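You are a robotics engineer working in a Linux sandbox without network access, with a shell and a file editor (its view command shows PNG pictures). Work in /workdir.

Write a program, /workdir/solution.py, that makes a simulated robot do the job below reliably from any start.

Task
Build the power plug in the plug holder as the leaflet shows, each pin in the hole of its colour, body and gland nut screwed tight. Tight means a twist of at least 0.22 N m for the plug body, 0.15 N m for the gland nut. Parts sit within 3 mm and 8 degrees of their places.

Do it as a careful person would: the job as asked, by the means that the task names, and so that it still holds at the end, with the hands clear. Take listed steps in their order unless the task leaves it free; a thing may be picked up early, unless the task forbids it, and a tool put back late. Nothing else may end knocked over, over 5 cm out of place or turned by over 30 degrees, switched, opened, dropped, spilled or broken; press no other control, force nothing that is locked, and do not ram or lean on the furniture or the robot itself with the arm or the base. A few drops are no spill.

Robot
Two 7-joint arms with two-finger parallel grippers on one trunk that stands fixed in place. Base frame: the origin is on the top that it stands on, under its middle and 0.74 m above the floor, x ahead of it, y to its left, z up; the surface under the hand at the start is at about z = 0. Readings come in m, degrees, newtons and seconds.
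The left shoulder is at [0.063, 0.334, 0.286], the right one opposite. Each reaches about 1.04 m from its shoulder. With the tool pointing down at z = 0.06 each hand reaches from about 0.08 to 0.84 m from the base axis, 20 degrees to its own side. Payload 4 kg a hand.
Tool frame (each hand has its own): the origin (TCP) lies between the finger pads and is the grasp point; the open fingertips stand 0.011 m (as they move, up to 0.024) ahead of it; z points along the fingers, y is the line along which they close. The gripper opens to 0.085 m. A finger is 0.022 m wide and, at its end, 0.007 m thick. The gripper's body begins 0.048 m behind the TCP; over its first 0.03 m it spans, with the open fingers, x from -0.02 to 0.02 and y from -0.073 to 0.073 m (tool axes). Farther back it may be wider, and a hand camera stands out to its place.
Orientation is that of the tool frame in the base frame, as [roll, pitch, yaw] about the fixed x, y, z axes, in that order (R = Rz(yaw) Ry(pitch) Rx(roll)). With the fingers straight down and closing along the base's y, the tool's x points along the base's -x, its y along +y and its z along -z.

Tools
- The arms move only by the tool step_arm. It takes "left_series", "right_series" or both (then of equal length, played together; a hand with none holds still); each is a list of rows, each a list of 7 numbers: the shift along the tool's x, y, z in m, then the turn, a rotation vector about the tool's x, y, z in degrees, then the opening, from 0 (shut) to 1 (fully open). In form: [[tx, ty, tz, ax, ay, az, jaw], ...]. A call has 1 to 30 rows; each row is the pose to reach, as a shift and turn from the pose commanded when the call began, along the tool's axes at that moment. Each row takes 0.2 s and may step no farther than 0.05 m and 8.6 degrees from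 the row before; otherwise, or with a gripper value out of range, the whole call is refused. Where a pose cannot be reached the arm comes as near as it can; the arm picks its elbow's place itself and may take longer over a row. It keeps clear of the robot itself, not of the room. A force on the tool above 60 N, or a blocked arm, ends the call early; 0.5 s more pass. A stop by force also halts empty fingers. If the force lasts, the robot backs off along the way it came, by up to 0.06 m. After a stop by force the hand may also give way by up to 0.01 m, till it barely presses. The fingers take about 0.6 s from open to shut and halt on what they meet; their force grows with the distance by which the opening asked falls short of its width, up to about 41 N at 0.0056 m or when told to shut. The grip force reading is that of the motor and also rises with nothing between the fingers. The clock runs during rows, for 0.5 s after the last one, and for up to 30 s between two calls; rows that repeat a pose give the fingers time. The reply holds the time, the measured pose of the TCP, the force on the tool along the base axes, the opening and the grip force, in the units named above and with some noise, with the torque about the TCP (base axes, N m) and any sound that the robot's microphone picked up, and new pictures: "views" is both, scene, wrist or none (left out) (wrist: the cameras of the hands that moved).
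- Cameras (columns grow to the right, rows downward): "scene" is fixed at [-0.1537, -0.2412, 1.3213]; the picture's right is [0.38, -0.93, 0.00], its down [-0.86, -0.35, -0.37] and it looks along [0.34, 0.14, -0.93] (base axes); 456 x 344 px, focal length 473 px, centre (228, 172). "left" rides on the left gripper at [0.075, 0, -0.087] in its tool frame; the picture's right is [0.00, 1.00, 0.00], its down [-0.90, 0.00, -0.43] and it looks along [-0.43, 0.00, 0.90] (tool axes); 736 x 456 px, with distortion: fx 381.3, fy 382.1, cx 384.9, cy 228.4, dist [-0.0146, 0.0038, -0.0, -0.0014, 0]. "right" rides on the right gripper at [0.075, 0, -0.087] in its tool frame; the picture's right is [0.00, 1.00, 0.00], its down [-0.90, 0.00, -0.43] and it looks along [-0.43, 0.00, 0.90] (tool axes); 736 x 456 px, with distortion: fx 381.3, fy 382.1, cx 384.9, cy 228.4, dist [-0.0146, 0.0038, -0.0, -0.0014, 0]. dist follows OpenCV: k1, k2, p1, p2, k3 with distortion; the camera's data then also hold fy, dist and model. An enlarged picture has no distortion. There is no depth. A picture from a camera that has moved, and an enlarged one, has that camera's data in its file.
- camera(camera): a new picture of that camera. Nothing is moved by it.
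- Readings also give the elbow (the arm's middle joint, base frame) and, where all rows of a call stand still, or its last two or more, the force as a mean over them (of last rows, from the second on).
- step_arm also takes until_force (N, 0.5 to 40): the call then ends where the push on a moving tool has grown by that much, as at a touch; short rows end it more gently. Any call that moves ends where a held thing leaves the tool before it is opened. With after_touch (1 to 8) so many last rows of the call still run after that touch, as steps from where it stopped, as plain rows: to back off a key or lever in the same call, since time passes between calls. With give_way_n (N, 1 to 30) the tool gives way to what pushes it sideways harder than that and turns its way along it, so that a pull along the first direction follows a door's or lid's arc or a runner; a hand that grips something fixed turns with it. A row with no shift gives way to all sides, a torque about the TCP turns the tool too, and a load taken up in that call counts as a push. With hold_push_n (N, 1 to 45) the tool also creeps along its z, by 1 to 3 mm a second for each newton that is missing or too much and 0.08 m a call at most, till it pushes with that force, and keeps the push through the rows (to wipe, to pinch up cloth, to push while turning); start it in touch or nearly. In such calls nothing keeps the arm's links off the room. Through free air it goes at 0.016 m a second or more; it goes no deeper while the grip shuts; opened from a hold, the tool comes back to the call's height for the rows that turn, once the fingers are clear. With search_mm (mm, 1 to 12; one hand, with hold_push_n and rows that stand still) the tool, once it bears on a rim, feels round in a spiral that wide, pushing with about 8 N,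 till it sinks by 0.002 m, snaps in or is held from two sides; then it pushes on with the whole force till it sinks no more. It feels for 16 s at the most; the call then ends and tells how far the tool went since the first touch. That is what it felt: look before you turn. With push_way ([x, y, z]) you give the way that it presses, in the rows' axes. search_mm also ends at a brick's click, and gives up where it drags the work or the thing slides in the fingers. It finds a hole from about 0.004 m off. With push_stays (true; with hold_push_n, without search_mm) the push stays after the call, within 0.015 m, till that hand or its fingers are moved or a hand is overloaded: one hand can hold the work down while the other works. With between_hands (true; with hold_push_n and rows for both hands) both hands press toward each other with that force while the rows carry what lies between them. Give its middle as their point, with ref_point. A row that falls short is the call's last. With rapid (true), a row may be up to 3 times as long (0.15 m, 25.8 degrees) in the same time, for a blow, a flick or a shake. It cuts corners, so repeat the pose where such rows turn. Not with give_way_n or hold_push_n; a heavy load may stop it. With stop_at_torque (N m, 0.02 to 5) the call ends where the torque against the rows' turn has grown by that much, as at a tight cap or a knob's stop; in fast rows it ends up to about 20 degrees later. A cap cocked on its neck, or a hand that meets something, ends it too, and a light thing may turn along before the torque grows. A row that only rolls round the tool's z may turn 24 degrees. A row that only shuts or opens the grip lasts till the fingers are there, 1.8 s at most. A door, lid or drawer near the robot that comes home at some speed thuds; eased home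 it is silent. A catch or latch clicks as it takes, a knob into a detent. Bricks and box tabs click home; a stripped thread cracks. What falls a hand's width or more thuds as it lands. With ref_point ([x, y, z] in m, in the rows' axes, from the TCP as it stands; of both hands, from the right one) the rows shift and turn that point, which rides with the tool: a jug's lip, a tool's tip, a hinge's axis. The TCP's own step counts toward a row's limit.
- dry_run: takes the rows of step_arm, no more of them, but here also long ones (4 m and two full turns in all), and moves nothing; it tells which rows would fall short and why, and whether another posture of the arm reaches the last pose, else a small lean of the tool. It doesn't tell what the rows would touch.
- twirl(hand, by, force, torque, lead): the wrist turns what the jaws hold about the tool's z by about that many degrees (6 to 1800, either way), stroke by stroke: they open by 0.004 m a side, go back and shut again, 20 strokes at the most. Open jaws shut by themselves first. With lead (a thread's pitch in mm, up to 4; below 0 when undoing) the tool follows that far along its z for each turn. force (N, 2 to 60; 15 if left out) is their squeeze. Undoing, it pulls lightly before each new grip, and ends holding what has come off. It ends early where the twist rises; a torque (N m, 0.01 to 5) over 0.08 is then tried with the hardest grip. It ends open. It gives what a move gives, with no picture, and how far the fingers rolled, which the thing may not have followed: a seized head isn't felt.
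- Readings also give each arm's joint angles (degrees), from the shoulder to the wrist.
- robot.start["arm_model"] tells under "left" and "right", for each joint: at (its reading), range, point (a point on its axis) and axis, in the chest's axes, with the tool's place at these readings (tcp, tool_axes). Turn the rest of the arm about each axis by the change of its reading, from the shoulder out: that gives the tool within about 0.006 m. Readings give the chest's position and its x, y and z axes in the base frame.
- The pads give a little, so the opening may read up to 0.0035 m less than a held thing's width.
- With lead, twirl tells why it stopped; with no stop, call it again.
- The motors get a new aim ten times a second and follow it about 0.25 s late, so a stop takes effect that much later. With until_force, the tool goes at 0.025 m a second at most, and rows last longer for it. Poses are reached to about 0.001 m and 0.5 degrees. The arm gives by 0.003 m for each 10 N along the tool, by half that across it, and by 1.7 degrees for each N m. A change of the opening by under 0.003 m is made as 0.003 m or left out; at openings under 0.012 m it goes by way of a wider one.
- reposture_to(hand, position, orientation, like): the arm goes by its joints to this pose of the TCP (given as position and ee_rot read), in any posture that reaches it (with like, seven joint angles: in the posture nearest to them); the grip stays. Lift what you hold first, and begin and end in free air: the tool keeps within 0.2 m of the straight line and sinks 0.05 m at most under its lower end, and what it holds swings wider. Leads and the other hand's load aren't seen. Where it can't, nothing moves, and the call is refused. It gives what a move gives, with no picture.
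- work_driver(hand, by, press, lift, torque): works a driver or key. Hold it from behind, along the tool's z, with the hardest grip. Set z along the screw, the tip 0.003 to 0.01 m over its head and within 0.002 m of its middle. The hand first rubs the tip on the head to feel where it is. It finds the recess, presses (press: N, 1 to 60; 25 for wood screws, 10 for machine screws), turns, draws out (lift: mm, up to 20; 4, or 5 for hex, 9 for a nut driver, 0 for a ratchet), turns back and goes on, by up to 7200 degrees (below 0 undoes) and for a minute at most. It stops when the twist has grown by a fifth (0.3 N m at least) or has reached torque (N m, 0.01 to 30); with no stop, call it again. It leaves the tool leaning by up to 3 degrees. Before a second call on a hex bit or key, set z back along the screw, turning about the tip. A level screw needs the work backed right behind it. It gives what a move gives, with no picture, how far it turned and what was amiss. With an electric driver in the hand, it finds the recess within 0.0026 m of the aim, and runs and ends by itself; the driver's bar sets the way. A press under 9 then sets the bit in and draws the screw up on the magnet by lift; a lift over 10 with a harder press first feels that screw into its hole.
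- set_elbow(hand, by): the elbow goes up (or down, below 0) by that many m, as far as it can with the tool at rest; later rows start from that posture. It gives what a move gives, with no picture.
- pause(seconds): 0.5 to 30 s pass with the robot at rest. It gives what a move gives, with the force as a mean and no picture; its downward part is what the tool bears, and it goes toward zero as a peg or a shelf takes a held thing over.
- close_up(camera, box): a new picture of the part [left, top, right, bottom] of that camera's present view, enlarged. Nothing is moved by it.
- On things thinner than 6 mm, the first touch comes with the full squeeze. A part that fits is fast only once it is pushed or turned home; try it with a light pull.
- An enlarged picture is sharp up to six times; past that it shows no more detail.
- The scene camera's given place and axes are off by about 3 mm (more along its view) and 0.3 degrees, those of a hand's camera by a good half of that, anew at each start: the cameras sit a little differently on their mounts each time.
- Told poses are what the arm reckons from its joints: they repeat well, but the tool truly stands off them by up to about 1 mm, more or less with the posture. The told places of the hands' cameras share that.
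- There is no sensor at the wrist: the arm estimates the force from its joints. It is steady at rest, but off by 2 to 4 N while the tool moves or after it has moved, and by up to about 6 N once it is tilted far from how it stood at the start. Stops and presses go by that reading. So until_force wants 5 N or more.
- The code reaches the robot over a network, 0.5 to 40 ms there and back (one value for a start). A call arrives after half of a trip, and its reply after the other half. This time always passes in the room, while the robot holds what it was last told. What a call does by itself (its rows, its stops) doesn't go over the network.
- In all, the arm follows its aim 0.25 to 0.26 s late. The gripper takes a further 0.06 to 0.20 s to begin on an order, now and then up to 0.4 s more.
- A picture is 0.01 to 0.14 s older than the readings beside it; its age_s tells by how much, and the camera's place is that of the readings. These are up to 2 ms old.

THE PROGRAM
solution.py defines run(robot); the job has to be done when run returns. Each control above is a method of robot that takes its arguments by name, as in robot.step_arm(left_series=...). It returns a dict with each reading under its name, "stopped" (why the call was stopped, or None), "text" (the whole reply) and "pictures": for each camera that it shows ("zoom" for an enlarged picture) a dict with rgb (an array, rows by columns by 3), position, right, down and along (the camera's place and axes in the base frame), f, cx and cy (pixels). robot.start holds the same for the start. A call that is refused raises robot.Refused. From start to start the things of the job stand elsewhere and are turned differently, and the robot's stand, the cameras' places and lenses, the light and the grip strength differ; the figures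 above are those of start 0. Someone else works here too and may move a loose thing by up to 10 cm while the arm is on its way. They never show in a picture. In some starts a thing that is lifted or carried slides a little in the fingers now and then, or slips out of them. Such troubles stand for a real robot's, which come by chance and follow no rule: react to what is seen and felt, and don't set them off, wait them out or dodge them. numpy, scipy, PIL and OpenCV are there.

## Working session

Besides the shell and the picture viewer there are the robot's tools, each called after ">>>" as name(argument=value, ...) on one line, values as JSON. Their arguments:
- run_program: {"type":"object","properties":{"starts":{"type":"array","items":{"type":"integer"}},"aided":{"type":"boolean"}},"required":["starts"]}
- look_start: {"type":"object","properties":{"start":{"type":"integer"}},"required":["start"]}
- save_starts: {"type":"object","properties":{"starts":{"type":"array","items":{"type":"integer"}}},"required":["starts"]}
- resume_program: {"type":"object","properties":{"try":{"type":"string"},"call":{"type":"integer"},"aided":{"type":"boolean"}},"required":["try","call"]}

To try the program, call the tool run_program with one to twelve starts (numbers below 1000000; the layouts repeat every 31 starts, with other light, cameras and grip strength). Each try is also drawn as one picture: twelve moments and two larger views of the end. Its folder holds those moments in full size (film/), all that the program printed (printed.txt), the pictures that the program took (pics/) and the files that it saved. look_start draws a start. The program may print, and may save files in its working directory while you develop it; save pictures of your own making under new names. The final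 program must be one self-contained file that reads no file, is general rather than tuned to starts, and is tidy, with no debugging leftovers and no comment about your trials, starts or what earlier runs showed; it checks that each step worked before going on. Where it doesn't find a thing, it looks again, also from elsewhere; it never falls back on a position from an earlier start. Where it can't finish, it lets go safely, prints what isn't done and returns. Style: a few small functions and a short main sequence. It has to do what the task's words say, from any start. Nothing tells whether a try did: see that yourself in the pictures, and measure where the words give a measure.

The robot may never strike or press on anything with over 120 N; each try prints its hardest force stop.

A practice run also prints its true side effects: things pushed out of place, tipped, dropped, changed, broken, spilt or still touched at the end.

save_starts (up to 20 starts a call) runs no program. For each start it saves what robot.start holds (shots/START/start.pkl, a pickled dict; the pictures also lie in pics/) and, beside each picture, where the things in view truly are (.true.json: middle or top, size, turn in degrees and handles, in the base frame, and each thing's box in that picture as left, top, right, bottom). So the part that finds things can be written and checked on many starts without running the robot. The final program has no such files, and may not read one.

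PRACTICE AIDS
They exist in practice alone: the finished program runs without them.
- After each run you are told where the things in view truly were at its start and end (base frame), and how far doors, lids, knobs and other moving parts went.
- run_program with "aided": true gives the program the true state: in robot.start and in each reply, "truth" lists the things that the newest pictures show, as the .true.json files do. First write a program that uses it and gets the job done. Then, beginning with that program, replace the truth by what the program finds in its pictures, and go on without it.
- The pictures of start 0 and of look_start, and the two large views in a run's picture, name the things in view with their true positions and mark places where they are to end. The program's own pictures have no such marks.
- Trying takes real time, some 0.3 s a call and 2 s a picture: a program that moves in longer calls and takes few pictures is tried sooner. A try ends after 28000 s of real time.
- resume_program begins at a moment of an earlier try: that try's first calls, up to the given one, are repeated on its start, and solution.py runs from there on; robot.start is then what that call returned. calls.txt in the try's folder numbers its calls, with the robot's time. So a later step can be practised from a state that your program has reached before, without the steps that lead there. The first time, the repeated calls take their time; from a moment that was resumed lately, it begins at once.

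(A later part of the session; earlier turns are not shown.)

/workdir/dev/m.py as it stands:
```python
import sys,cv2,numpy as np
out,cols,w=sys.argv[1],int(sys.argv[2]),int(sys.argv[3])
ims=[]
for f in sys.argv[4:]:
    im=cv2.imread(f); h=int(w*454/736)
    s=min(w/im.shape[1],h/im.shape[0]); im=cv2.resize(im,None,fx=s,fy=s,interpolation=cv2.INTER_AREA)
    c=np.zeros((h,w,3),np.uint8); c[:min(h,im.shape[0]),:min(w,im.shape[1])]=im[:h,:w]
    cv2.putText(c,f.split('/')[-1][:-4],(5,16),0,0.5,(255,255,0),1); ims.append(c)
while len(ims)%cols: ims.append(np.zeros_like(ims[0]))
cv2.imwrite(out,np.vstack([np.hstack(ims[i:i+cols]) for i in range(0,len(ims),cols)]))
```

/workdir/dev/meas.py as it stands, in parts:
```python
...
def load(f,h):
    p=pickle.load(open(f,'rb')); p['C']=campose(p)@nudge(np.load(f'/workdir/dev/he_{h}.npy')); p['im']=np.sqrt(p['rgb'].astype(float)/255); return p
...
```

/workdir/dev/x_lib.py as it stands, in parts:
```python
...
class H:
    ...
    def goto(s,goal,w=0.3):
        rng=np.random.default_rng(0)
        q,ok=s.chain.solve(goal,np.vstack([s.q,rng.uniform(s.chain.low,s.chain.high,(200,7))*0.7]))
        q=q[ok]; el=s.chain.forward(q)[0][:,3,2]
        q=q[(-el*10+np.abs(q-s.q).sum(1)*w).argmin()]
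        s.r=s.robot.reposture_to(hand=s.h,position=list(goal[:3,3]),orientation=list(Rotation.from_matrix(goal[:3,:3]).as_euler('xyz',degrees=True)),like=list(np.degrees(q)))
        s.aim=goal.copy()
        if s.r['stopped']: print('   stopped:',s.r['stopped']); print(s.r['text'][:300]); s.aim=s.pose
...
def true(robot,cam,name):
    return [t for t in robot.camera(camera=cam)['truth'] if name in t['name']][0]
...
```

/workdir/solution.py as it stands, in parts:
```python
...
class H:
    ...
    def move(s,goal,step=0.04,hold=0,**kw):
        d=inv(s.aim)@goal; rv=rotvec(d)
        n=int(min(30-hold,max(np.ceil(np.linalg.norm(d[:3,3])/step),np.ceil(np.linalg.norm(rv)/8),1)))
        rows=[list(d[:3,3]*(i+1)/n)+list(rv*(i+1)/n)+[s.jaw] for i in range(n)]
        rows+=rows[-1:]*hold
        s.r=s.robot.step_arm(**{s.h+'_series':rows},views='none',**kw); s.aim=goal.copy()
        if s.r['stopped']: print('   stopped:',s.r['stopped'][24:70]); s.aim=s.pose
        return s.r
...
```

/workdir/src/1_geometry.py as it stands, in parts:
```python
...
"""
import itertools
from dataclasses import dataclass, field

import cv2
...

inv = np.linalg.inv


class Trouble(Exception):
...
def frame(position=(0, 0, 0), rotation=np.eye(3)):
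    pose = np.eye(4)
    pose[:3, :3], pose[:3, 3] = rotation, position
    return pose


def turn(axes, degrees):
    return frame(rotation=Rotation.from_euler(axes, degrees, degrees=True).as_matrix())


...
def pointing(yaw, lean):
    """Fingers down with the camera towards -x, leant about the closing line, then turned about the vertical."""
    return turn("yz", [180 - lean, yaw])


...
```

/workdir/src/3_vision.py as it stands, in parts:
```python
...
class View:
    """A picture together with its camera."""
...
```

View /workdir/dev/a.png

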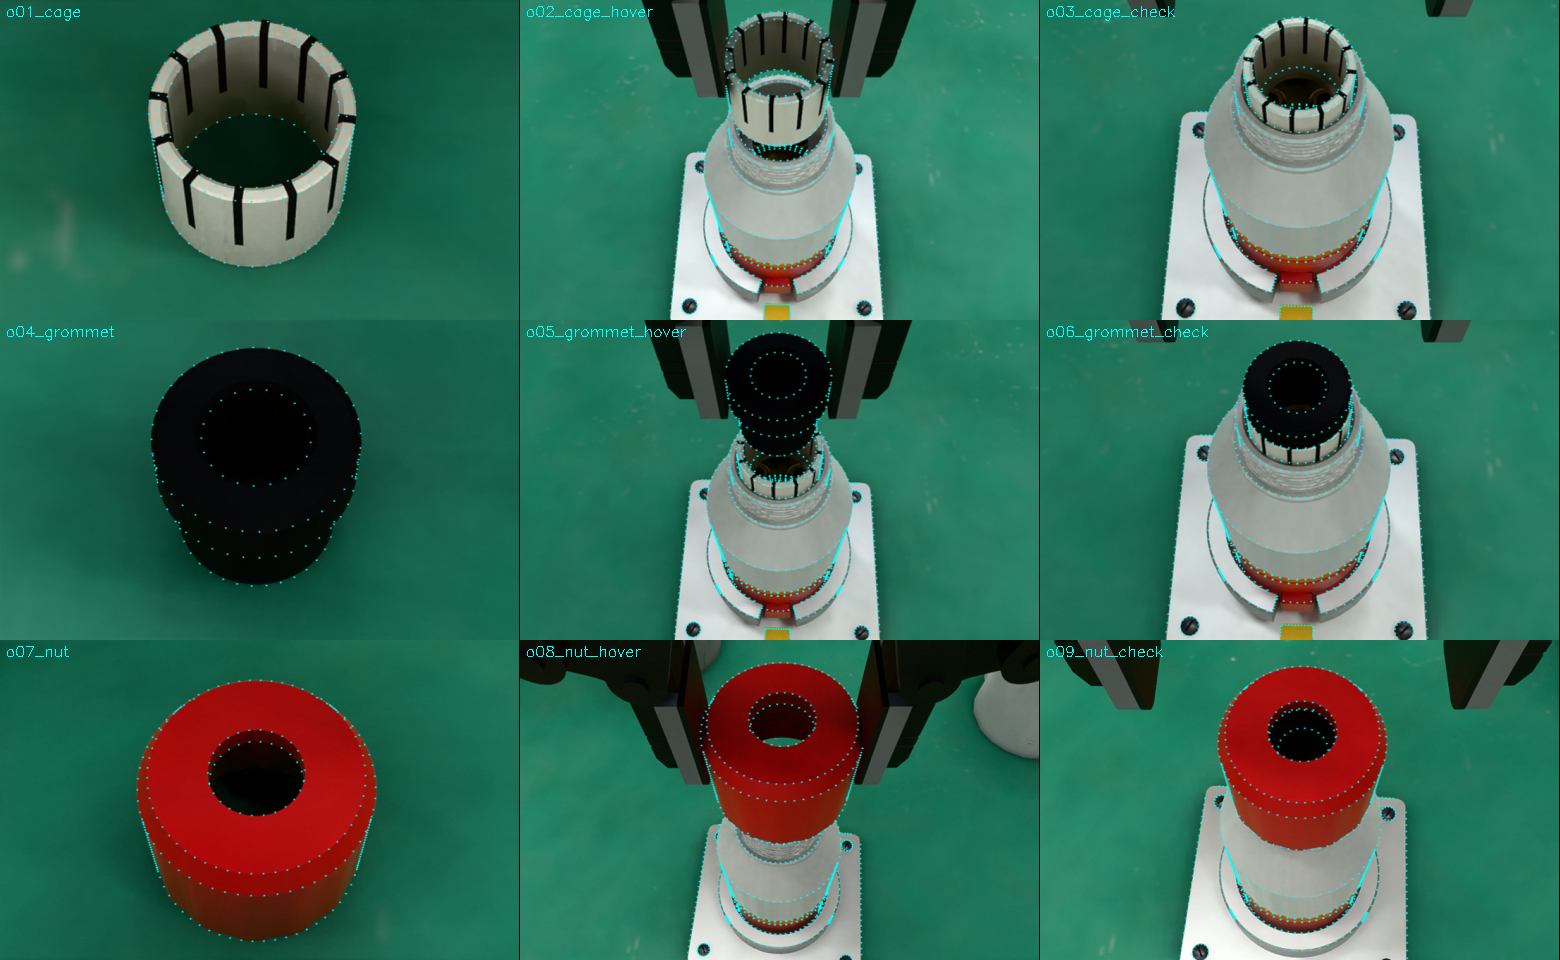

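>>> resume_program(try="030_start0", call=350, aided=true)

```text
start 0: the program ran to its end; ended at 675 s after 15 calls; force stops 0; side effects: none; picture: runs/031_start0/film.png
truly, at the start (base frame, m): plug shell middle [0.262, 0.005, 0.032], turned 169.0 degrees; contact carrier middle [0.109, 0.142, 0.015], turned 171.0 degrees; green contact pin middle [0.23, -0.248, 0.049], turned -90.0 degrees; brown contact pin middle [0.23, -0.134, 0.048], turned -90.0 degrees; black contact pin middle [0.23, -0.286, 0.048], turned -90.0 degrees; grey contact pin middle [0.23, -0.172, 0.048], turned -90.0 degrees; blue contact pin middle [0.23, -0.21, 0.048], turned -90.0 degrees; pin retainer middle [0.408, 0.107, 0.006], turned -23.0 degrees; sealing ring middle [0.109, 0.029, 0.004], turned 86.0 degrees; clamping cage middle [0.447, -0.342, 0.012], turned -158.0 degrees; cable grommet middle [0.403, -0.171, 0.013], turned -177.0 degrees; plug body middle [0.317, 0.335, 0.03], turned 155.0 degrees; gland nut middle [0.103, -0.141, 0.017], turned -160.0 degrees; leaflet middle [0.594, 0.055, 0.133], turned -94.0 degrees; parts carton middle [0.605, -0.34, 0.075], turned -92.0 degrees
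truly, at the end (base frame, m): plug shell middle [0.238, 0.124, 0.042], turned -93.0 degrees; sealing ring middle [0.24, 0.124, 0.061], turned 80.0 degrees; cable grommet middle [0.24, 0.124, 0.149], turned 178.0 degrees; plug body middle [0.24, 0.124, 0.104], turned 53.0 degrees; gland nut middle [0.24, 0.124, 0.15], turned -4.0 degrees; leaflet middle [0.594, 0.055, 0.133], turned -94.0 degrees; parts carton middle [0.605, -0.34, 0.075], turned -92.0 degrees
, -180.0, [0.137, 0.162]), (' body', [0.24, 0.125, 0.104], 0, 54.0, [0.065, 0.144]), ('d nut', [0.24, 0.125, 0.15], 0, 21.0, [0.133, 0.166])]
twirl {'by': 90, 'lead': 2, 'force': 20, 'torque': 0.3} | the twist at the wrist rose to the torque asked for | ['fingers rolled: 11.0', 'strokes: 2', 'stopped: the twist at the wrist rose to the torque asked for']
   612.8 p [241.  124.2 170.3] err [ 0.  0.  0. -0. -0.  0.] F [0.2, -0.6, -0.3] T [0.01, -0.15, -0.02] w 0.0669 0.1 
   truth [('ommet', [0.239, 0.124, 0.149], 0, -178.0, [0.137, 0.162]), (' body', [0.24, 0.125, 0.104], 0, 56.0, [0.065, 0.144]), ('d nut', [0.24, 0.125, 0.15], 0, 6.0, [0.133, 0.166])]
twirl {'by': 90, 'lead': 2, 'force': 20, 'torque': 0.45} | the twist at the wrist rose to the torque asked for | ['fingers rolled: 2.0', 'strokes: 2', 'stopped: the twist at the wrist rose to the torque asked for']
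   624.8 p [240.8 124.3 170.1] err [-0.  0.  0. -0. -0. -0.] F [0.7, -0.7, 0.2] T [0.12, -0.08, 0.12] w 0.0664 0.0 
   truth [('ommet', [0.239, 0.124, 0.149], 0, -180.0, [0.137, 0.162]), (' body', [0.24, 0.125, 0.104], 0, 55.0, [0.065, 0.144]), ('d nut', [0.24, 0.125, 0.15], 0, 2.0, [0.133, 0.166])]
twirl {'by': 90, 'lead': 2, 'force': 20, 'torque': 0.7} | the twist at the wrist rose to the torque asked for | ['fingers rolled: 8.0', 'strokes: 2', 'stopped: the twist at the wrist rose to the torque asked for']
   637.1 p [240.9 124.1 170.1] err [ 0.  0. -0.  0. -0.  0.] F [1.5, -1.8, 0.8] T [0.39, 0.06, -0.14] w 0.0656 0.1 
   truth [('ommet', [0.239, 0.124, 0.149], 0, -179.0, [0.137, 0.162]), (' body', [0.24, 0.125, 0.104], 0, 55.0, [0.065, 0.144]), ('d nut', [0.24, 0.125, 0.15], 0, 1.0, [0.133, 0.166])]
twirl {'by': 90, 'lead': 2, 'force': 20, 'torque': 1.0} | None | ['fingers rolled: 90.0', 'strokes: 2']
   652.7 p [242.1 123.9 169.6] err [-0. -0. -0. -0.  0. -0.] F [0.8, -1.5, -0.5] T [0.19, 0.0, -0.04] w 0.0664 0.0 
   truth [('ommet', [0.24, 0.124, 0.149], 0, 178.0, [0.137, 0.162]), (' body', [0.24, 0.124, 0.104], 0, 54.0, [0.065, 0.144]), ('d nut', [0.24, 0.124, 0.15], 0, -2.0, [0.133, 0.166])]
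twirl {'by': 90, 'lead': 2, 'force': 20, 'torque': 1.5} | None | ['fingers rolled: 90.0', 'strokes: 2']
   675.4 p [242.  124.  168.9] err [ 0. -0.  0.  0. -0. -0.] F [0.9, -0.4, -0.5] T [0.08, 0.07, -0.03] w 0.0664 0.2 
   truth [('ommet', [0.24, 0.124, 0.149], 0, 178.0, [0.137, 0.162]), (' body', [0.24, 0.124, 0.104], 0, 53.0, [0.065, 0.144]), ('d nut', [0.24, 0.124, 0.15], 0, -4.0, [0.133, 0.166])]
```

```bash
cd /workdir && head -8 runs/031_start0/printed.txt | cut -c1-260
```

```text
   534.1 p [238.2 122.6 174.2] err [ 0.4 -1.2 -0.7 -0.1  0.1 -0.2] F [0.9, -0.9, 0.2] T [0.19, 0.04, -0.08] w 0.0596 0.0 
twirl {'by': 180, 'lead': 2, 'force': 20, 'torque': 0.2} | None | ['fingers rolled: 180.0', 'strokes: 2']
   543.4 p [242.9 125.4 173.7] err [0. 0. 0. 0. 0. 0.] F [-0.3, -0.5, -0.6] T [0.15, -0.26, 0.04] w 0.0669 0.0 
   truth [('ommet', [0.239, 0.124, 0.149], 0, -177.0, [0.137, 0.162]), (' body', [0.24, 0.125, 0.104], 0, 54.0, [0.065, 0.144]), ('d nut', [0.24, 0.125, 0.155], 0, 21.0, [0.138, 0.171])]
twirl {'by': 720, 'lead': 2, 'force': 20, 'torque': 0.2} | None | ['fingers rolled: 720.0', 'strokes: 5']
   593.5 p [240.7 123.9 170.1] err [ 0.  0.  0. -0. -0.  0.] F [1.7, -1.1, 0.3] T [0.09, 0.15, -0.04] w 0.0669 0.0 
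   truth [('ommet', [0.24, 0.124, 0.149], 0, -180.0, [0.137, 0.162]), (' body', [0.24, 0.125, 0.104], 0, 54.0, [0.065, 0.144]), ('d nut', [0.24, 0.125, 0.15], 0, 21.0, [0.133, 0.166])]
twirl {'by': 90, 'lead': 2, 'force': 20, 'torque': 0.3} | the twist at the wrist rose to the torque asked for | ['fingers rolled: 11.0', 'strokes: 2', 'stopped: the twist at the wrist rose to the torque asked for']
```

View /workdir/runs/031_start0/film.png

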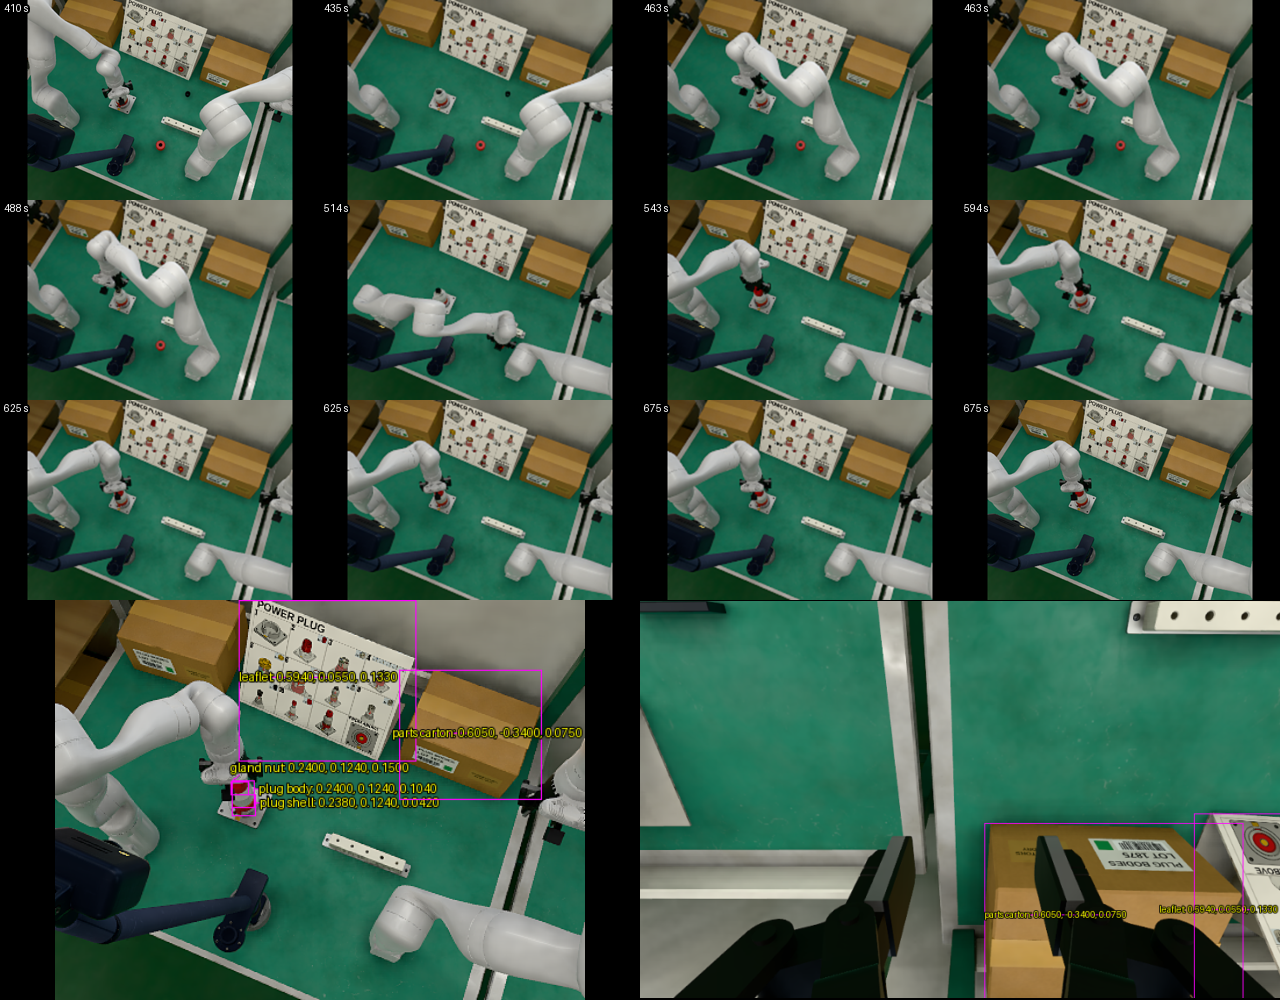

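```bash
cd /workdir && cat > /tmp/t2.py <<'EOF'
import json,glob,numpy as np
for s in range(31):
    T={}
    for c in ('scene','left','right'):
        d=json.load(open(f'shots/{s}/pics/000_{c}.true.json')); d=d['things'] if isinstance(d,dict) and 'things' in d else d
        for t in d: T[t['name']+(str(t['centre'][1]>0.06) if 'carton' in t['name'] else '')]=t
    pins=sorted([(-t['centre'][1],n[:3]) for n,t in T.items() if 'contact pin' in n])
    blue=T.get('blue contact pin',{}).get('centre')
    lf=T.get('leaflet'); other=[n for n in T if not any(k in n for k in ('pin','plug','contact','ring','cage','grommet','nut','leaflet','carton'))]
    print(s,''.join(p[1][0]+p[1][2] for p in pins),blue and blue[:2],lf and (lf['centre'][:2],lf['yaw']),[(t['centre'][:2],t['yaw']) for n,t in T.items() if 'carton' in n],other)
EOF
python3 /tmp/t2.py
```

```text
0 bogebugeba [0.23, -0.21] ([0.594, 0.055], -94.0) [([0.605, -0.34], -92.0)] []
1 bogebugeba [0.23, -0.26] ([0.571, 0.008], -73.0) [([0.605, -0.39], -92.0), ([0.605, 0.41], -87.0)] []
2  None ([0.582, 0.054], -76.0) [([0.605, -0.34], -92.0), ([0.605, 0.46], -87.0)] []
3 bogebuge [0.28, -0.26] ([0.646, -0.008], -98.0) [([0.655, -0.39], -92.0)] []
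4 bogebugeba [0.23, -0.11] ([0.581, 0.175], -82.0) [([0.605, -0.24], -92.0), ([0.605, 0.56], -87.0)] []
5 bogebugeba [0.23, -0.11] ([0.602, 0.181], -94.0) [([0.605, -0.24], -92.0)] []
6  None ([0.507, 0.154], -86.0) [([0.505, -0.24], -92.0), ([0.505, 0.56], -87.0)] []
7  None ([0.6, 0.169], -92.0) [([0.605, -0.24], -92.0), ([0.605, 0.56], -87.0)] []
8  None ([0.61, 0.067], -85.0) [([0.605, 0.46], -87.0), ([0.605, -0.34], -92.0)] []
9  None ([0.557, 0.176], -87.0) [([0.605, -0.24], -92.0), ([0.605, 0.56], -87.0)] []
10 bogebugeba [0.18, -0.21] ([0.513, 0.076], -90.0) [([0.555, -0.34], -92.0)] []
11 bogebugeba [0.18, -0.16] ([0.555, 0.132], -92.0) [([0.555, -0.29], -92.0), ([0.555, 0.51], -87.0)] []
12 ge None ([0.536, -0.102], -105.0) [([0.555, -0.49], -92.0), ([0.555, 0.31], -87.0)] []
13 bogebuge [0.23, -0.26] ([0.598, 0.02], -84.0) [([0.605, -0.39], -92.0)] []
14 geba None ([0.634, -0.001], -103.0) [([0.655, -0.39], -92.0)] []
15 bogebugeba [0.23, -0.11] ([0.609, 0.162], -90.0) [([0.605, -0.24], -92.0)] []
16 bugeba [0.28, -0.26] ([0.613, 0.024], -95.0) [([0.655, -0.39], -92.0), ([0.655, 0.41], -87.0)] []
17  None ([0.658, 0.007], -89.0) [([0.655, -0.39], -92.0), ([0.655, 0.41], -87.0)] []
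18  None ([0.605, 0.059], -88.0) [([0.605, 0.46], -87.0), ([0.605, -0.34], -92.0)] []
19 bogebugeba [0.23, -0.31] ([0.527, -0.057], -100.0) [([0.605, -0.44], -92.0)] []
20 bogebugeba [0.23, -0.21] ([0.537, 0.069], -99.0) [([0.605, -0.34], -92.0), ([0.605, 0.46], -87.0)] []
21 ge None ([0.509, 0.176], -99.0) [([0.605, -0.24], -92.0)] []
22 bogebugeba [0.23, -0.21] ([0.556, 0.073], -92.0) [([0.605, -0.34], -92.0), ([0.605, 0.46], -87.0)] []
23  None ([0.607, 0.004], -89.0) [([0.655, -0.39], -92.0)] []
24  None ([0.518, 0.213], -94.0) [([0.555, 0.61], -87.0), ([0.555, -0.19], -92.0)] []
25  None ([0.57, 0.07], -87.0) [([0.605, -0.34], -92.0)] []
26  None ([0.59, 0.144], -93.0) [([0.605, -0.24], -92.0)] []
27  None ([0.524, 0.187], -85.0) [([0.555, 0.61], -87.0), ([0.555, -0.19], -92.0)] []
28  None ([0.508, -0.094], -96.0) [([0.555, -0.49], -92.0), ([0.555, 0.31], -87.0)] []
29 geba None ([0.505, 0.153], -83.0) [([0.505, -0.24], -92.0)] []
30  None ([0.521, -0.015], -90.0) [([0.655, -0.39], -92.0)] ['strip guide']
```

```bash
cd /workdir && grep -h -A14 'strip guide' shots/30/pics/*.true.json | tr -d ' \n' | cut -c1-400; echo; python3 dev/m.py dev/a.png 3 560 shots/{12,28,30,24,6,19}/pics/000_scene.png shots/{12,28,30}/pics/000_left.png
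```

```text
{"time_s":0.0,"things":[{"name":"plugshell","centre":[0.129,0.222,0.032],"size":[0.059,0.062,0.064],"yaw":96.0,"tilt":0,"foot_top_z":[0.0,0.064]},{"name":"contactcarrier","centre":[0.31,0.247,0.015],"size":[0.045,0.047,0.03],"yaw":149.0,"tilt":0,"foot_top_z":[0.0,0.03]},{"name":"pinretainer","centre":[0.4,0.256,0.006],"size":[0.048,0.048,0.012],"yaw":117.0,"tilt":0,"foot_top_z":[0.0,0.012],"box":[
```

View /workdir/dev/a.png

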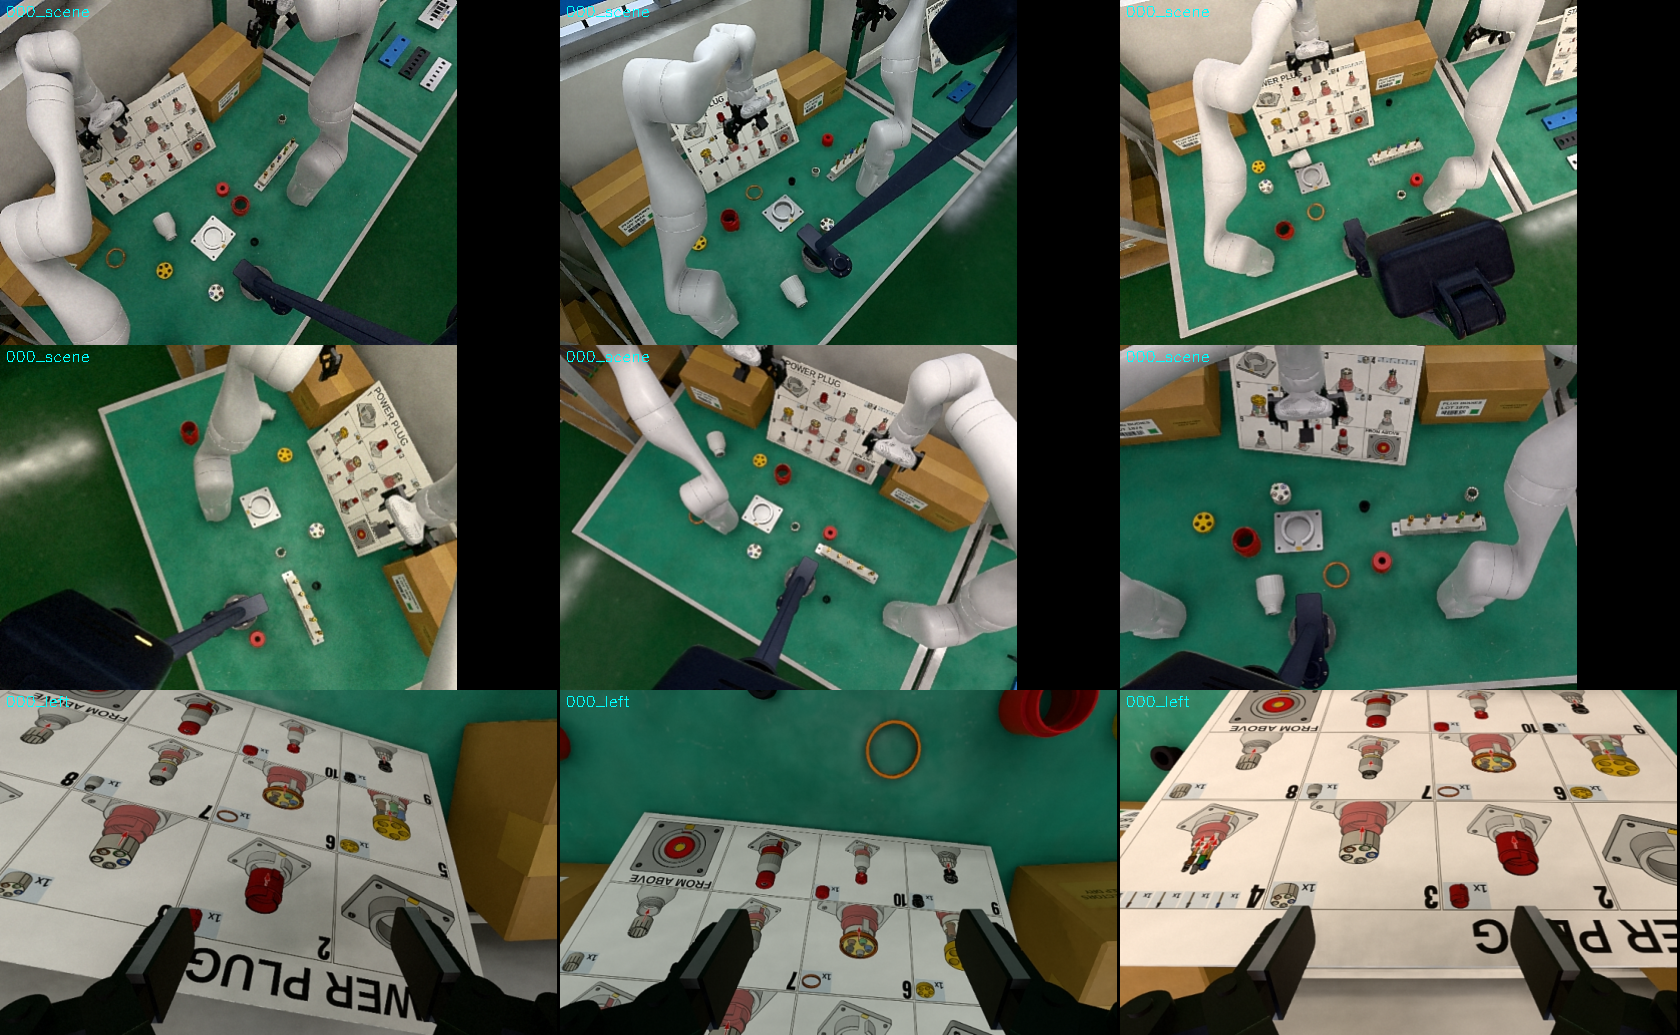

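```bash
cd /workdir && python3 - <<'EOF'
import pickle,numpy as np
np.set_printoptions(suppress=True,precision=2,linewidth=200)
for s in range(31):
    d=pickle.load(open(f'shots/{s}/start.pkl','rb'))
    print(s,np.array(d['left_position']),np.array(d['left_ee_rot']).round(),np.array(d['left_joint angles']).round(),'|',np.array(d['right_position']),np.array(d['right_joint angles']).round(),np.array(d['chest position']),np.array(d['chest axes'])[0])
print(d['pictures']['left'].keys(), d['pictures']['scene'].keys())
EOF
```

```text
0 [ 0.54 -0.05  0.32] [-180.    0.  180.] [ 39.  46.   4.  36.  -3.  98. 143.] | [ 0.4  -0.37  0.3 ] [112. -40.  76. 103.  39.  89. 139.] [ 0.   -0.    0.29] [ 1. -0.  0.]
1 [0.44 0.12 0.27] [-180.    0. -180.] [  7.  23. -31.  90.  12.  71. 140.] | [ 0.46 -0.29  0.33] [-42.  34. -82.  87.  34.  89. 140.] [0.   0.   0.29] [ 1. -0.  0.]
2 [0.44 0.12 0.27] [180.   0. 180.] [  7.  22. -31.  88.  12.  73. 141.] | [ 0.44 -0.31  0.26] [-48.  43. -91.  99.  43.  84. 132.] [-0.    0.    0.29] [ 1. -0.  0.]
3 [ 0.37 -0.04  0.27] [ 180.    0. -180.] [ 54.  26.   6.  80.  -3.  75. 133.] | [ 0.45 -0.47  0.28] [  14.   19.   46.   94.  -14.   74. -145.] [-0.   -0.    0.29] [ 1. -0.  0.]
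4 [0.51 0.26 0.31] [180.   0. 180.] [-30.  40. -75.  79.  38.  89. 138.] | [ 0.44 -0.14  0.34] [ -0.  20. -40.  80.  13.  84. 141.] [ 0.   -0.    0.29] [ 1. -0.  0.]
5 [0.44 0.14 0.33] [-180.    0. -180.] [  6.  18. -30.  82.   9.  82. 144.] | [ 0.48 -0.26  0.25] [-27.  27. -54.  94.  23.  71. 149.] [-0.    0.    0.29] [1. 0. 0.]
6 [0.41 0.35 0.32] [180.   0. 180.] [119. -47.  68.  98.  44. 100. 130.] | [ 0.37 -0.04  0.29] [ 37.  17.  -7.  88.   2.  74. 136.] [-0.   -0.    0.29] [ 1. -0.  0.]
7 [0.45 0.31 0.3 ] [-180.    0.  180.] [-48.  38. -89.  93.  38.  87. 137.] | [ 0.44 -0.12  0.33] [  8.  21. -32.  80.  11.  82. 141.] [-0.   -0.    0.29] [ 1. -0.  0.]
8 [0.5  0.38 0.31] [-180.    0. -180.] [  34.   27.   64.   85.  -24.   83. -150.] | [ 0.45 -0.08  0.26] [ 12.  26. -31.  84.  14.  73. 136.] [ 0.   -0.    0.29] [ 1. -0.  0.]
9 [0.48 0.25 0.33] [-180.    0.  180.] [-30.  31. -70.  80.  29.  88. 142.] | [ 0.44 -0.13  0.33] [  1.  21. -38.  82.  13.  81. 140.] [-0.    0.    0.29] [ 1. -0.  0.]
10 [0.45 0.07 0.27] [180.  -0. 180.] [ 19.  26. -22.  82.  10.  74. 138.] | [ 0.37 -0.27  0.34] [116. -31.  72. 102.  29.  88. 132.] [-0.   -0.    0.29] [ 1. -0.  0.]
11 [0.47 0.27 0.25] [-180.    0.  180.] [-15.  21. -32.  95.  12.  68. 160.] | [ 0.45 -0.07  0.27] [ 18.  26. -23.  82.  10.  74. 138.] [0.   0.   0.29] [ 1. -0.  0.]
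12 [ 0.54 -0.04  0.29] [ 180.    0. -180.] [ 34.  44.  -9.  44.   7.  91. 140.] | [ 0.41 -0.54  0.32] [  -5.   15.   35.   90.   -9.   78. -140.] [0.   0.   0.29] [ 1. -0.  0.]
13 [ 0.37 -0.03  0.27] [-180.    0.  180.] [ 44.  25.  -7.  82.   3.  73. 129.] | [ 0.47 -0.5   0.33] [   8.   21.   45.   82.  -15.   83. -143.] [ 0.   -0.    0.29] [1. 0. 0.]
14 [0.54 0.01 0.33] [180.   0. 180.] [ 27.  41. -18.  45.  12.  96. 141.] | [ 0.45 -0.44  0.25] [  26.   22.   59.  100.  -20.   69. -142.] [0.   0.   0.29] [ 1. -0.  0.]
15 [0.42 0.18 0.26] [180.   0. 180.] [ -5.  18. -36.  98.  12.  67. 146.] | [ 0.43 -0.17  0.32] [ -8.  18. -44.  88.  13.  79. 143.] [ 0.   -0.    0.29] [1. 0. 0.]
16 [0.54 0.09 0.34] [-180.    0. -180.] [ 14.  34. -28.  56.  16.  92. 143.] | [ 0.42 -0.34  0.3 ] [120. -42.  78. 100.  41.  91. 134.] [0.   0.   0.29] [ 1. -0.  0.]
17 [0.54 0.08 0.31] [-180.    0.  180.] [ 13.  36. -30.  60.  17.  88. 141.] | [ 0.46 -0.46  0.28] [  17.   21.   49.   92.  -16.   74. -146.] [-0.   -0.    0.29] [ 1. -0.  0.]
18 [0.47 0.28 0.29] [-180.   -0.  180.] [-36.  29. -67.  90.  27.  79. 146.] | [ 0.44 -0.12  0.34] [  6.  20. -32.  80.  11.  83. 142.] [-0.    0.    0.29] [ 1. -0.  0.]
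19 [ 0.38 -0.03  0.27] [-180.    0.  180.] [ 36.  26. -19.  82.   8.  74. 124.] | [ 0.48 -0.58  0.28] [ -13.   27.   30.   79.  -13.   77. -137.] [-0.   -0.    0.29] [ 1. -0.  0.]
20 [0.45 0.1  0.26] [-180.    0. -180.] [ 12.  25. -27.  87.  12.  71. 139.] | [ 0.51 -0.36  0.27] [  35.   30.   62.   88.  -28.   78. -150.] [-0.   -0.    0.29] [ 1. -0.  0.]
21 [0.44 0.13 0.31] [-180.   -0.  180.] [  2.  22. -38.  85.  13.  78. 140.] | [ 0.42 -0.35  0.27] [-128.  -44.  -77.  102.  -43.   91. -124.] [-0.    0.    0.29] [ 1. -0.  0.]
22 [0.46 0.29 0.3 ] [-180.    0. -180.] [-42.  28. -72.  91.  27.  81. 148.] | [ 0.44 -0.15  0.26] [ -0.  22. -36.  94.  13.  69. 141.] [0.   0.   0.29] [1. 0. 0.]
23 [ 0.54 -0.07  0.29] [-180.    0. -180.] [ 37.  48.  -9.  36.   7.  96. 137.] | [ 0.46 -0.57  0.34] [  -5.   24.   42.   76.  -16.   86. -135.] [-0.    0.    0.29] [ 1. -0.  0.]
24 [0.41 0.49 0.33] [-180.    0. -180.] [  16.   13.   53.   92.  -10.   81. -143.] | [0.37 0.04 0.34] [ 53.  24.   5.  69.  -2.  87. 132.] [-0.    0.    0.29] [ 1. -0.  0.]
25 [0.54 0.06 0.34] [-180.    0. -180.] [ 16.  37. -29.  53.  17.  93. 140.] | [ 0.35 -0.29  0.35] [112. -32.  66. 102.  29.  92. 132.] [-0.   -0.    0.29] [1. 0. 0.]
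26 [0.43 0.17 0.35] [180.  -0. 180.] [ -4.  16. -37.  84.   9.  84. 147.] | [ 0.43 -0.16  0.28] [ -5.  19. -40.  93.  13.  72. 143.] [-0.   -0.    0.29] [ 1. -0.  0.]
27 [0.44 0.61 0.25] [ 180.    0. -180.] [ -26.   25.   18.   86.   -8.   71. -136.] | [0.45 0.09 0.25] [ 46.  39.  -1.  61.   0.  80. 133.] [ 0.   -0.    0.29] [1. 0. 0.]
28 [ 0.37 -0.05  0.25] [-180.    0.  180.] [ 48.  27.  -4.  81.   2.  72. 129.] | [ 0.41 -0.63  0.33] [ -28.   21.   21.   77.   -7.   84. -132.] [-0.   -0.    0.29] [ 1. -0.  0.]
29 [0.44 0.12 0.3 ] [-180.    0.  180.] [  0.  24. -43.  85.  16.  78. 136.] | [ 0.38 -0.26  0.35] [120. -30.  74.  99.  29.  90. 132.] [ 0.   -0.    0.29] [1. 0. 0.]
30 [ 0.54 -0.03  0.28] [-180.   -0. -180.] [ 32.  44. -12.  46.   8.  91. 139.] | [ 0.48 -0.62  0.26] [ -17.   31.   29.   77.  -15.   76. -134.] [-0.    0.    0.29] [ 1. -0.  0.]
dict_keys(['position', 'right', 'down', 'along', 'f', 'cx', 'cy', 'fy', 'dist', 'model', 'age_s', 'rgb']) dict_keys(['position', 'right', 'down', 'along', 'f', 'cx', 'cy', 'age_s', 'rgb'])
```

```bash
cd /workdir && python3 - <<'EOF'
p='/workdir/src/6_hand.py'; s=open(p).read()
s=s.replace(", degrees=True, suppress_warnings=True)",", degrees=True)")
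open(p,'w').write(s)
p='/workdir/src/1_geometry.py'; s=open(p).read()
s=s.replace("import itertools\n","import itertools\nimport warnings\n").replace("inv = np.linalg.inv\n","inv = np.linalg.inv\nwarnings.filterwarnings(\"ignore\", \"Gimbal lock\")\n")
open(p,'w').write(s)
EOF
cat > dev/s_main.py <<'EOF'
import pickle,time
np.set_printoptions(suppress=True, linewidth=200, precision=2)
def run(robot):
    bench=Bench(); hands=[Hand(robot,s,bench) for s in ('left','right')]
    hands[0].other,hands[1].other=hands[1],hands[0]
    for h in hands: h.move(frame((-0.1,0,0.1))@h.aim)
    out=[]
    for h in hands[::-1]:
        s=np.sign(h.arm.base[1])
        for x,y,yaw in ((0.28,0.05,180),(0.28,0.36,180),(0.06,0.15,180),(0.0,0.5,180)):
            t=time.time()
            turns=np.array([0,20,-20,40,-40,180,160,200,90,-90])
            runs=[[frame((x,s*y,0.5))@pointing(yaw+a,-25.47)@frame(-h.CAMERA[:3,3])] for a in turns]
            ways=h.ways(runs,[0.085]); c=[w.cost+0.01*abs(a) if w else 99 for w,a in zip(ways,turns)]; w=ways[int(np.argmin(c))]
            t1=time.time()
            try: h.travel(w)
            except Trouble as e: print(e); continue
            v=h.glance(); print(h.side,x,y,turns[np.argmin(c)],round(min(c),2),np.degrees(h.posture).round(),np.abs(np.degrees(h.posture-w.posture)).max().round(1),h.reply['time'],round(t1-t,2),round(time.time()-t1,2),h.mount[:3,3]*1000,round(h.mount_score,2))
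            out.append(dict(rgb=v.rgb,lens=v.lens,pose=v.pose,tool=h.pose))
    hands[0].park()
    p=robot.camera(camera='scene')['pictures']['scene']; v=View(p); out.append(dict(rgb=v.rgb,lens=v.lens,pose=v.pose,tool=None))
    pickle.dump(out,open('views.pkl','wb'))
EOF
cat src/1_geometry.py src/2_shapes.py src/3_vision.py src/5_room.py src/6_hand.py dev/s_main.py > solution.py; python3 -c "import solution"
```

```text
(no output)
```

>>> run_program(starts=[28], aided=true)

```text
start 28: the program crashed; ended at 120 s after 55 calls; force stops 2, the hardest at 70 N; side effects: none; picture: runs/032_start28/film.png
truly, at the start (base frame, m): plug shell middle [0.277, 0.132, 0.032], turned -82.0 degrees; contact carrier middle [0.05, -0.098, 0.015], turned -12.0 degrees; pin retainer middle [0.292, 0.253, 0.006], turned 93.0 degrees; sealing ring middle [0.323, -0.003, 0.004], turned 134.0 degrees; clamping cage middle [0.232, -0.228, 0.012], turned -167.0 degrees; cable grommet middle [0.262, -0.133, 0.013], turned 104.0 degrees; plug body middle [-0.037, 0.13, 0.03], turned 161.0 degrees; gland nut middle [0.31, -0.376, 0.017], turned -100.0 degrees; leaflet middle [0.508, -0.094, 0.133], turned -96.0 degrees; parts carton middle [0.555, -0.49, 0.075], turned -92.0 degrees; parts carton middle [0.555, 0.31, 0.075], turned -87.0 degrees
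truly, at the end (base frame, m): plug shell middle [0.277, 0.132, 0.032], turned -82.0 degrees; contact carrier middle [0.05, -0.098, 0.015], turned -12.0 degrees; brown contact pin middle [0.18, -0.284, 0.048], turned -90.0 degrees; pin retainer middle [0.292, 0.253, 0.006], turned 93.0 degrees; sealing ring middle [0.323, -0.003, 0.004], turned 134.0 degrees; clamping cage middle [0.232, -0.228, 0.012], turned -167.0 degrees; cable grommet middle [0.262, -0.133, 0.013], turned 104.0 degrees; plug body middle [-0.037, 0.13, 0.03], turned 161.0 degrees; gland nut middle [0.31, -0.376, 0.017], turned -100.0 degrees
right 0.28 0.05 0 0.2 [ 74.  -3.  -4. 100.  25.  79. -82.] 2.8 19.4 0.05 6.3 [ 0.91 -0.73 -4.28] 0.89
right 0.28 0.36 0 0.22 [-18. -36.   3. 118.  -7.  74.  21.] 1.8 27.2 0.04 3.24 [ 1.07 -0.66 -4.51] 0.89
right 0.06 0.15 0 0.48 [ 139.  -10.    6.  106. -160. -102.   47.] 5.0 40.0 0.04 4.78 [ 1.07 -0.66 -4.51] 0.89
right 0.0 0.5 0 0.53 [-131.   -5.   11.  102.  -15.  103.  141.] 9.4 63.2 0.04 9.76 [ 1.07 -0.66 -4.51] 0.89
left 0.28 0.05 0 0.35 [ 72.  -3.  -5. 100.  25.  79. -82.] 3.9 83.1 0.04 7.57 [-0.64 -0.41  1.86] 0.81
left 0.28 0.36 0 0.22 [-18. -36.   3. 118.  -7.  74.  21.] 1.7 90.8 0.03 3.61 [-0.64 -0.41  1.86] 0.81
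left 0.06 0.15 0 0.47 [ 139.  -10.    5.  106. -160. -102.   47.] 5.3 103.6 0.03 5.13 [-0.64 -0.41  1.86] 0.81
the left arm was stopped on its way: stopped (left hand): the force on the tool passed its limit at 70 N (the readings are from after the stop); the commanded pose is now the measured one
Traceback (most recent call last):
  File "solution.py", line 684, in run
    hands[0].park()
    ~~~~~~~~~~~~~^^
  File "solution.py", line 628, in park
    self.follow(self.route(self.parking()))
    ~~~~~~~~~~~^^^^^^^^^^^^^^^^^^^^^^^^^^^^
  File "solution.py", line 623, in follow
    raise Trouble(f"the {self.side} arm was stopped on its way: {stopped}")
<run_path>.Trouble: the left arm was stopped on its way: stopped (left hand): the force on the tool passed its limit at 69 N (the readings are from after the stop); the commanded pose is now the measured one
```

View /workdir/runs/032_start28/film.png

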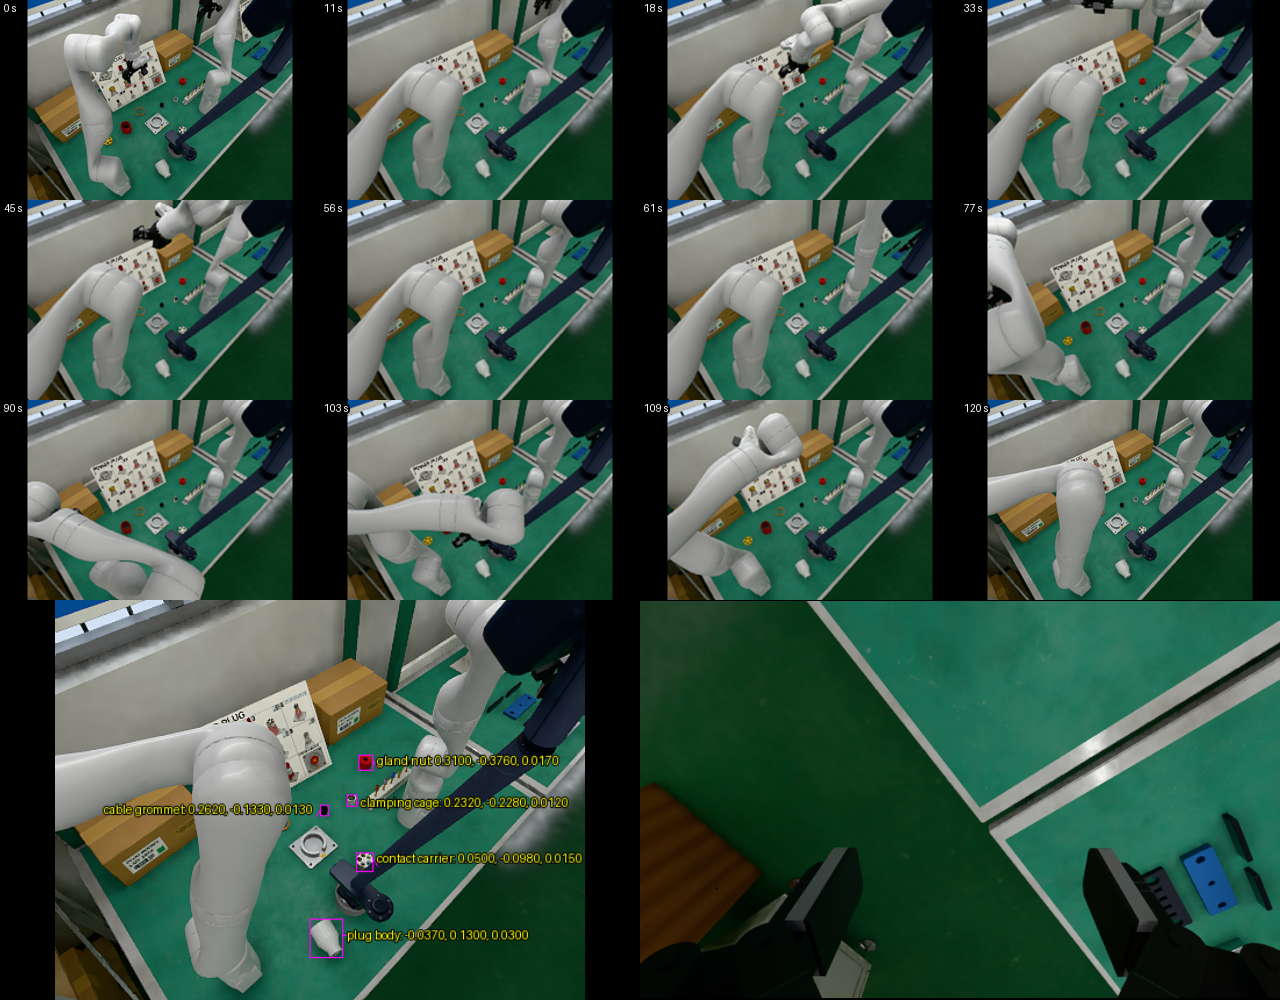

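```bash
cd /workdir && cat runs/032_start28/calls.txt | tr '\n' ';' | sed 's/reposture_to/rp/g'; python3 dev/m.py dev/a.png 3 560 runs/032_start28/pics/*.png
```

```text
1 1.6 s step_arm;2 3.0 s step_arm;3 5.8 s rp;4 8.5 s rp;5 11.0 s rp;6 13.4 s rp;7 15.6 s rp;8 18.4 s rp;9 19.4 s pause;10 19.4 s camera;11 23.0 s rp;12 26.2 s rp;13 27.2 s pause;14 27.2 s camera;15 30.3 s rp;16 33.1 s rp;17 36.1 s rp;18 39.0 s rp;19 40.0 s pause;20 40.0 s camera;21 42.8 s rp;22 45.4 s rp;23 47.9 s rp;24 50.5 s rp;25 53.0 s rp;26 55.7 s rp;27 58.3 s rp;28 60.9 s rp;29 62.2 s rp;30 63.2 s pause;31 63.2 s camera;32 65.4 s rp;33 67.6 s rp;34 72.5 s rp;35 77.3 s rp;36 82.1 s rp;37 83.1 s pause;38 83.1 s camera;39 86.6 s rp;40 89.8 s rp;41 90.8 s pause;42 90.8 s camera;43 93.9 s rp;44 96.7 s rp;45 99.6 s rp;46 102.6 s rp;47 103.6 s pause;48 103.6 s camera;49 106.2 s rp;50 108.8 s rp;51 111.3 s rp;52 113.8 s rp;53 116.4 s rp;54 118.0 s rp;55 119.6 s rp;
```

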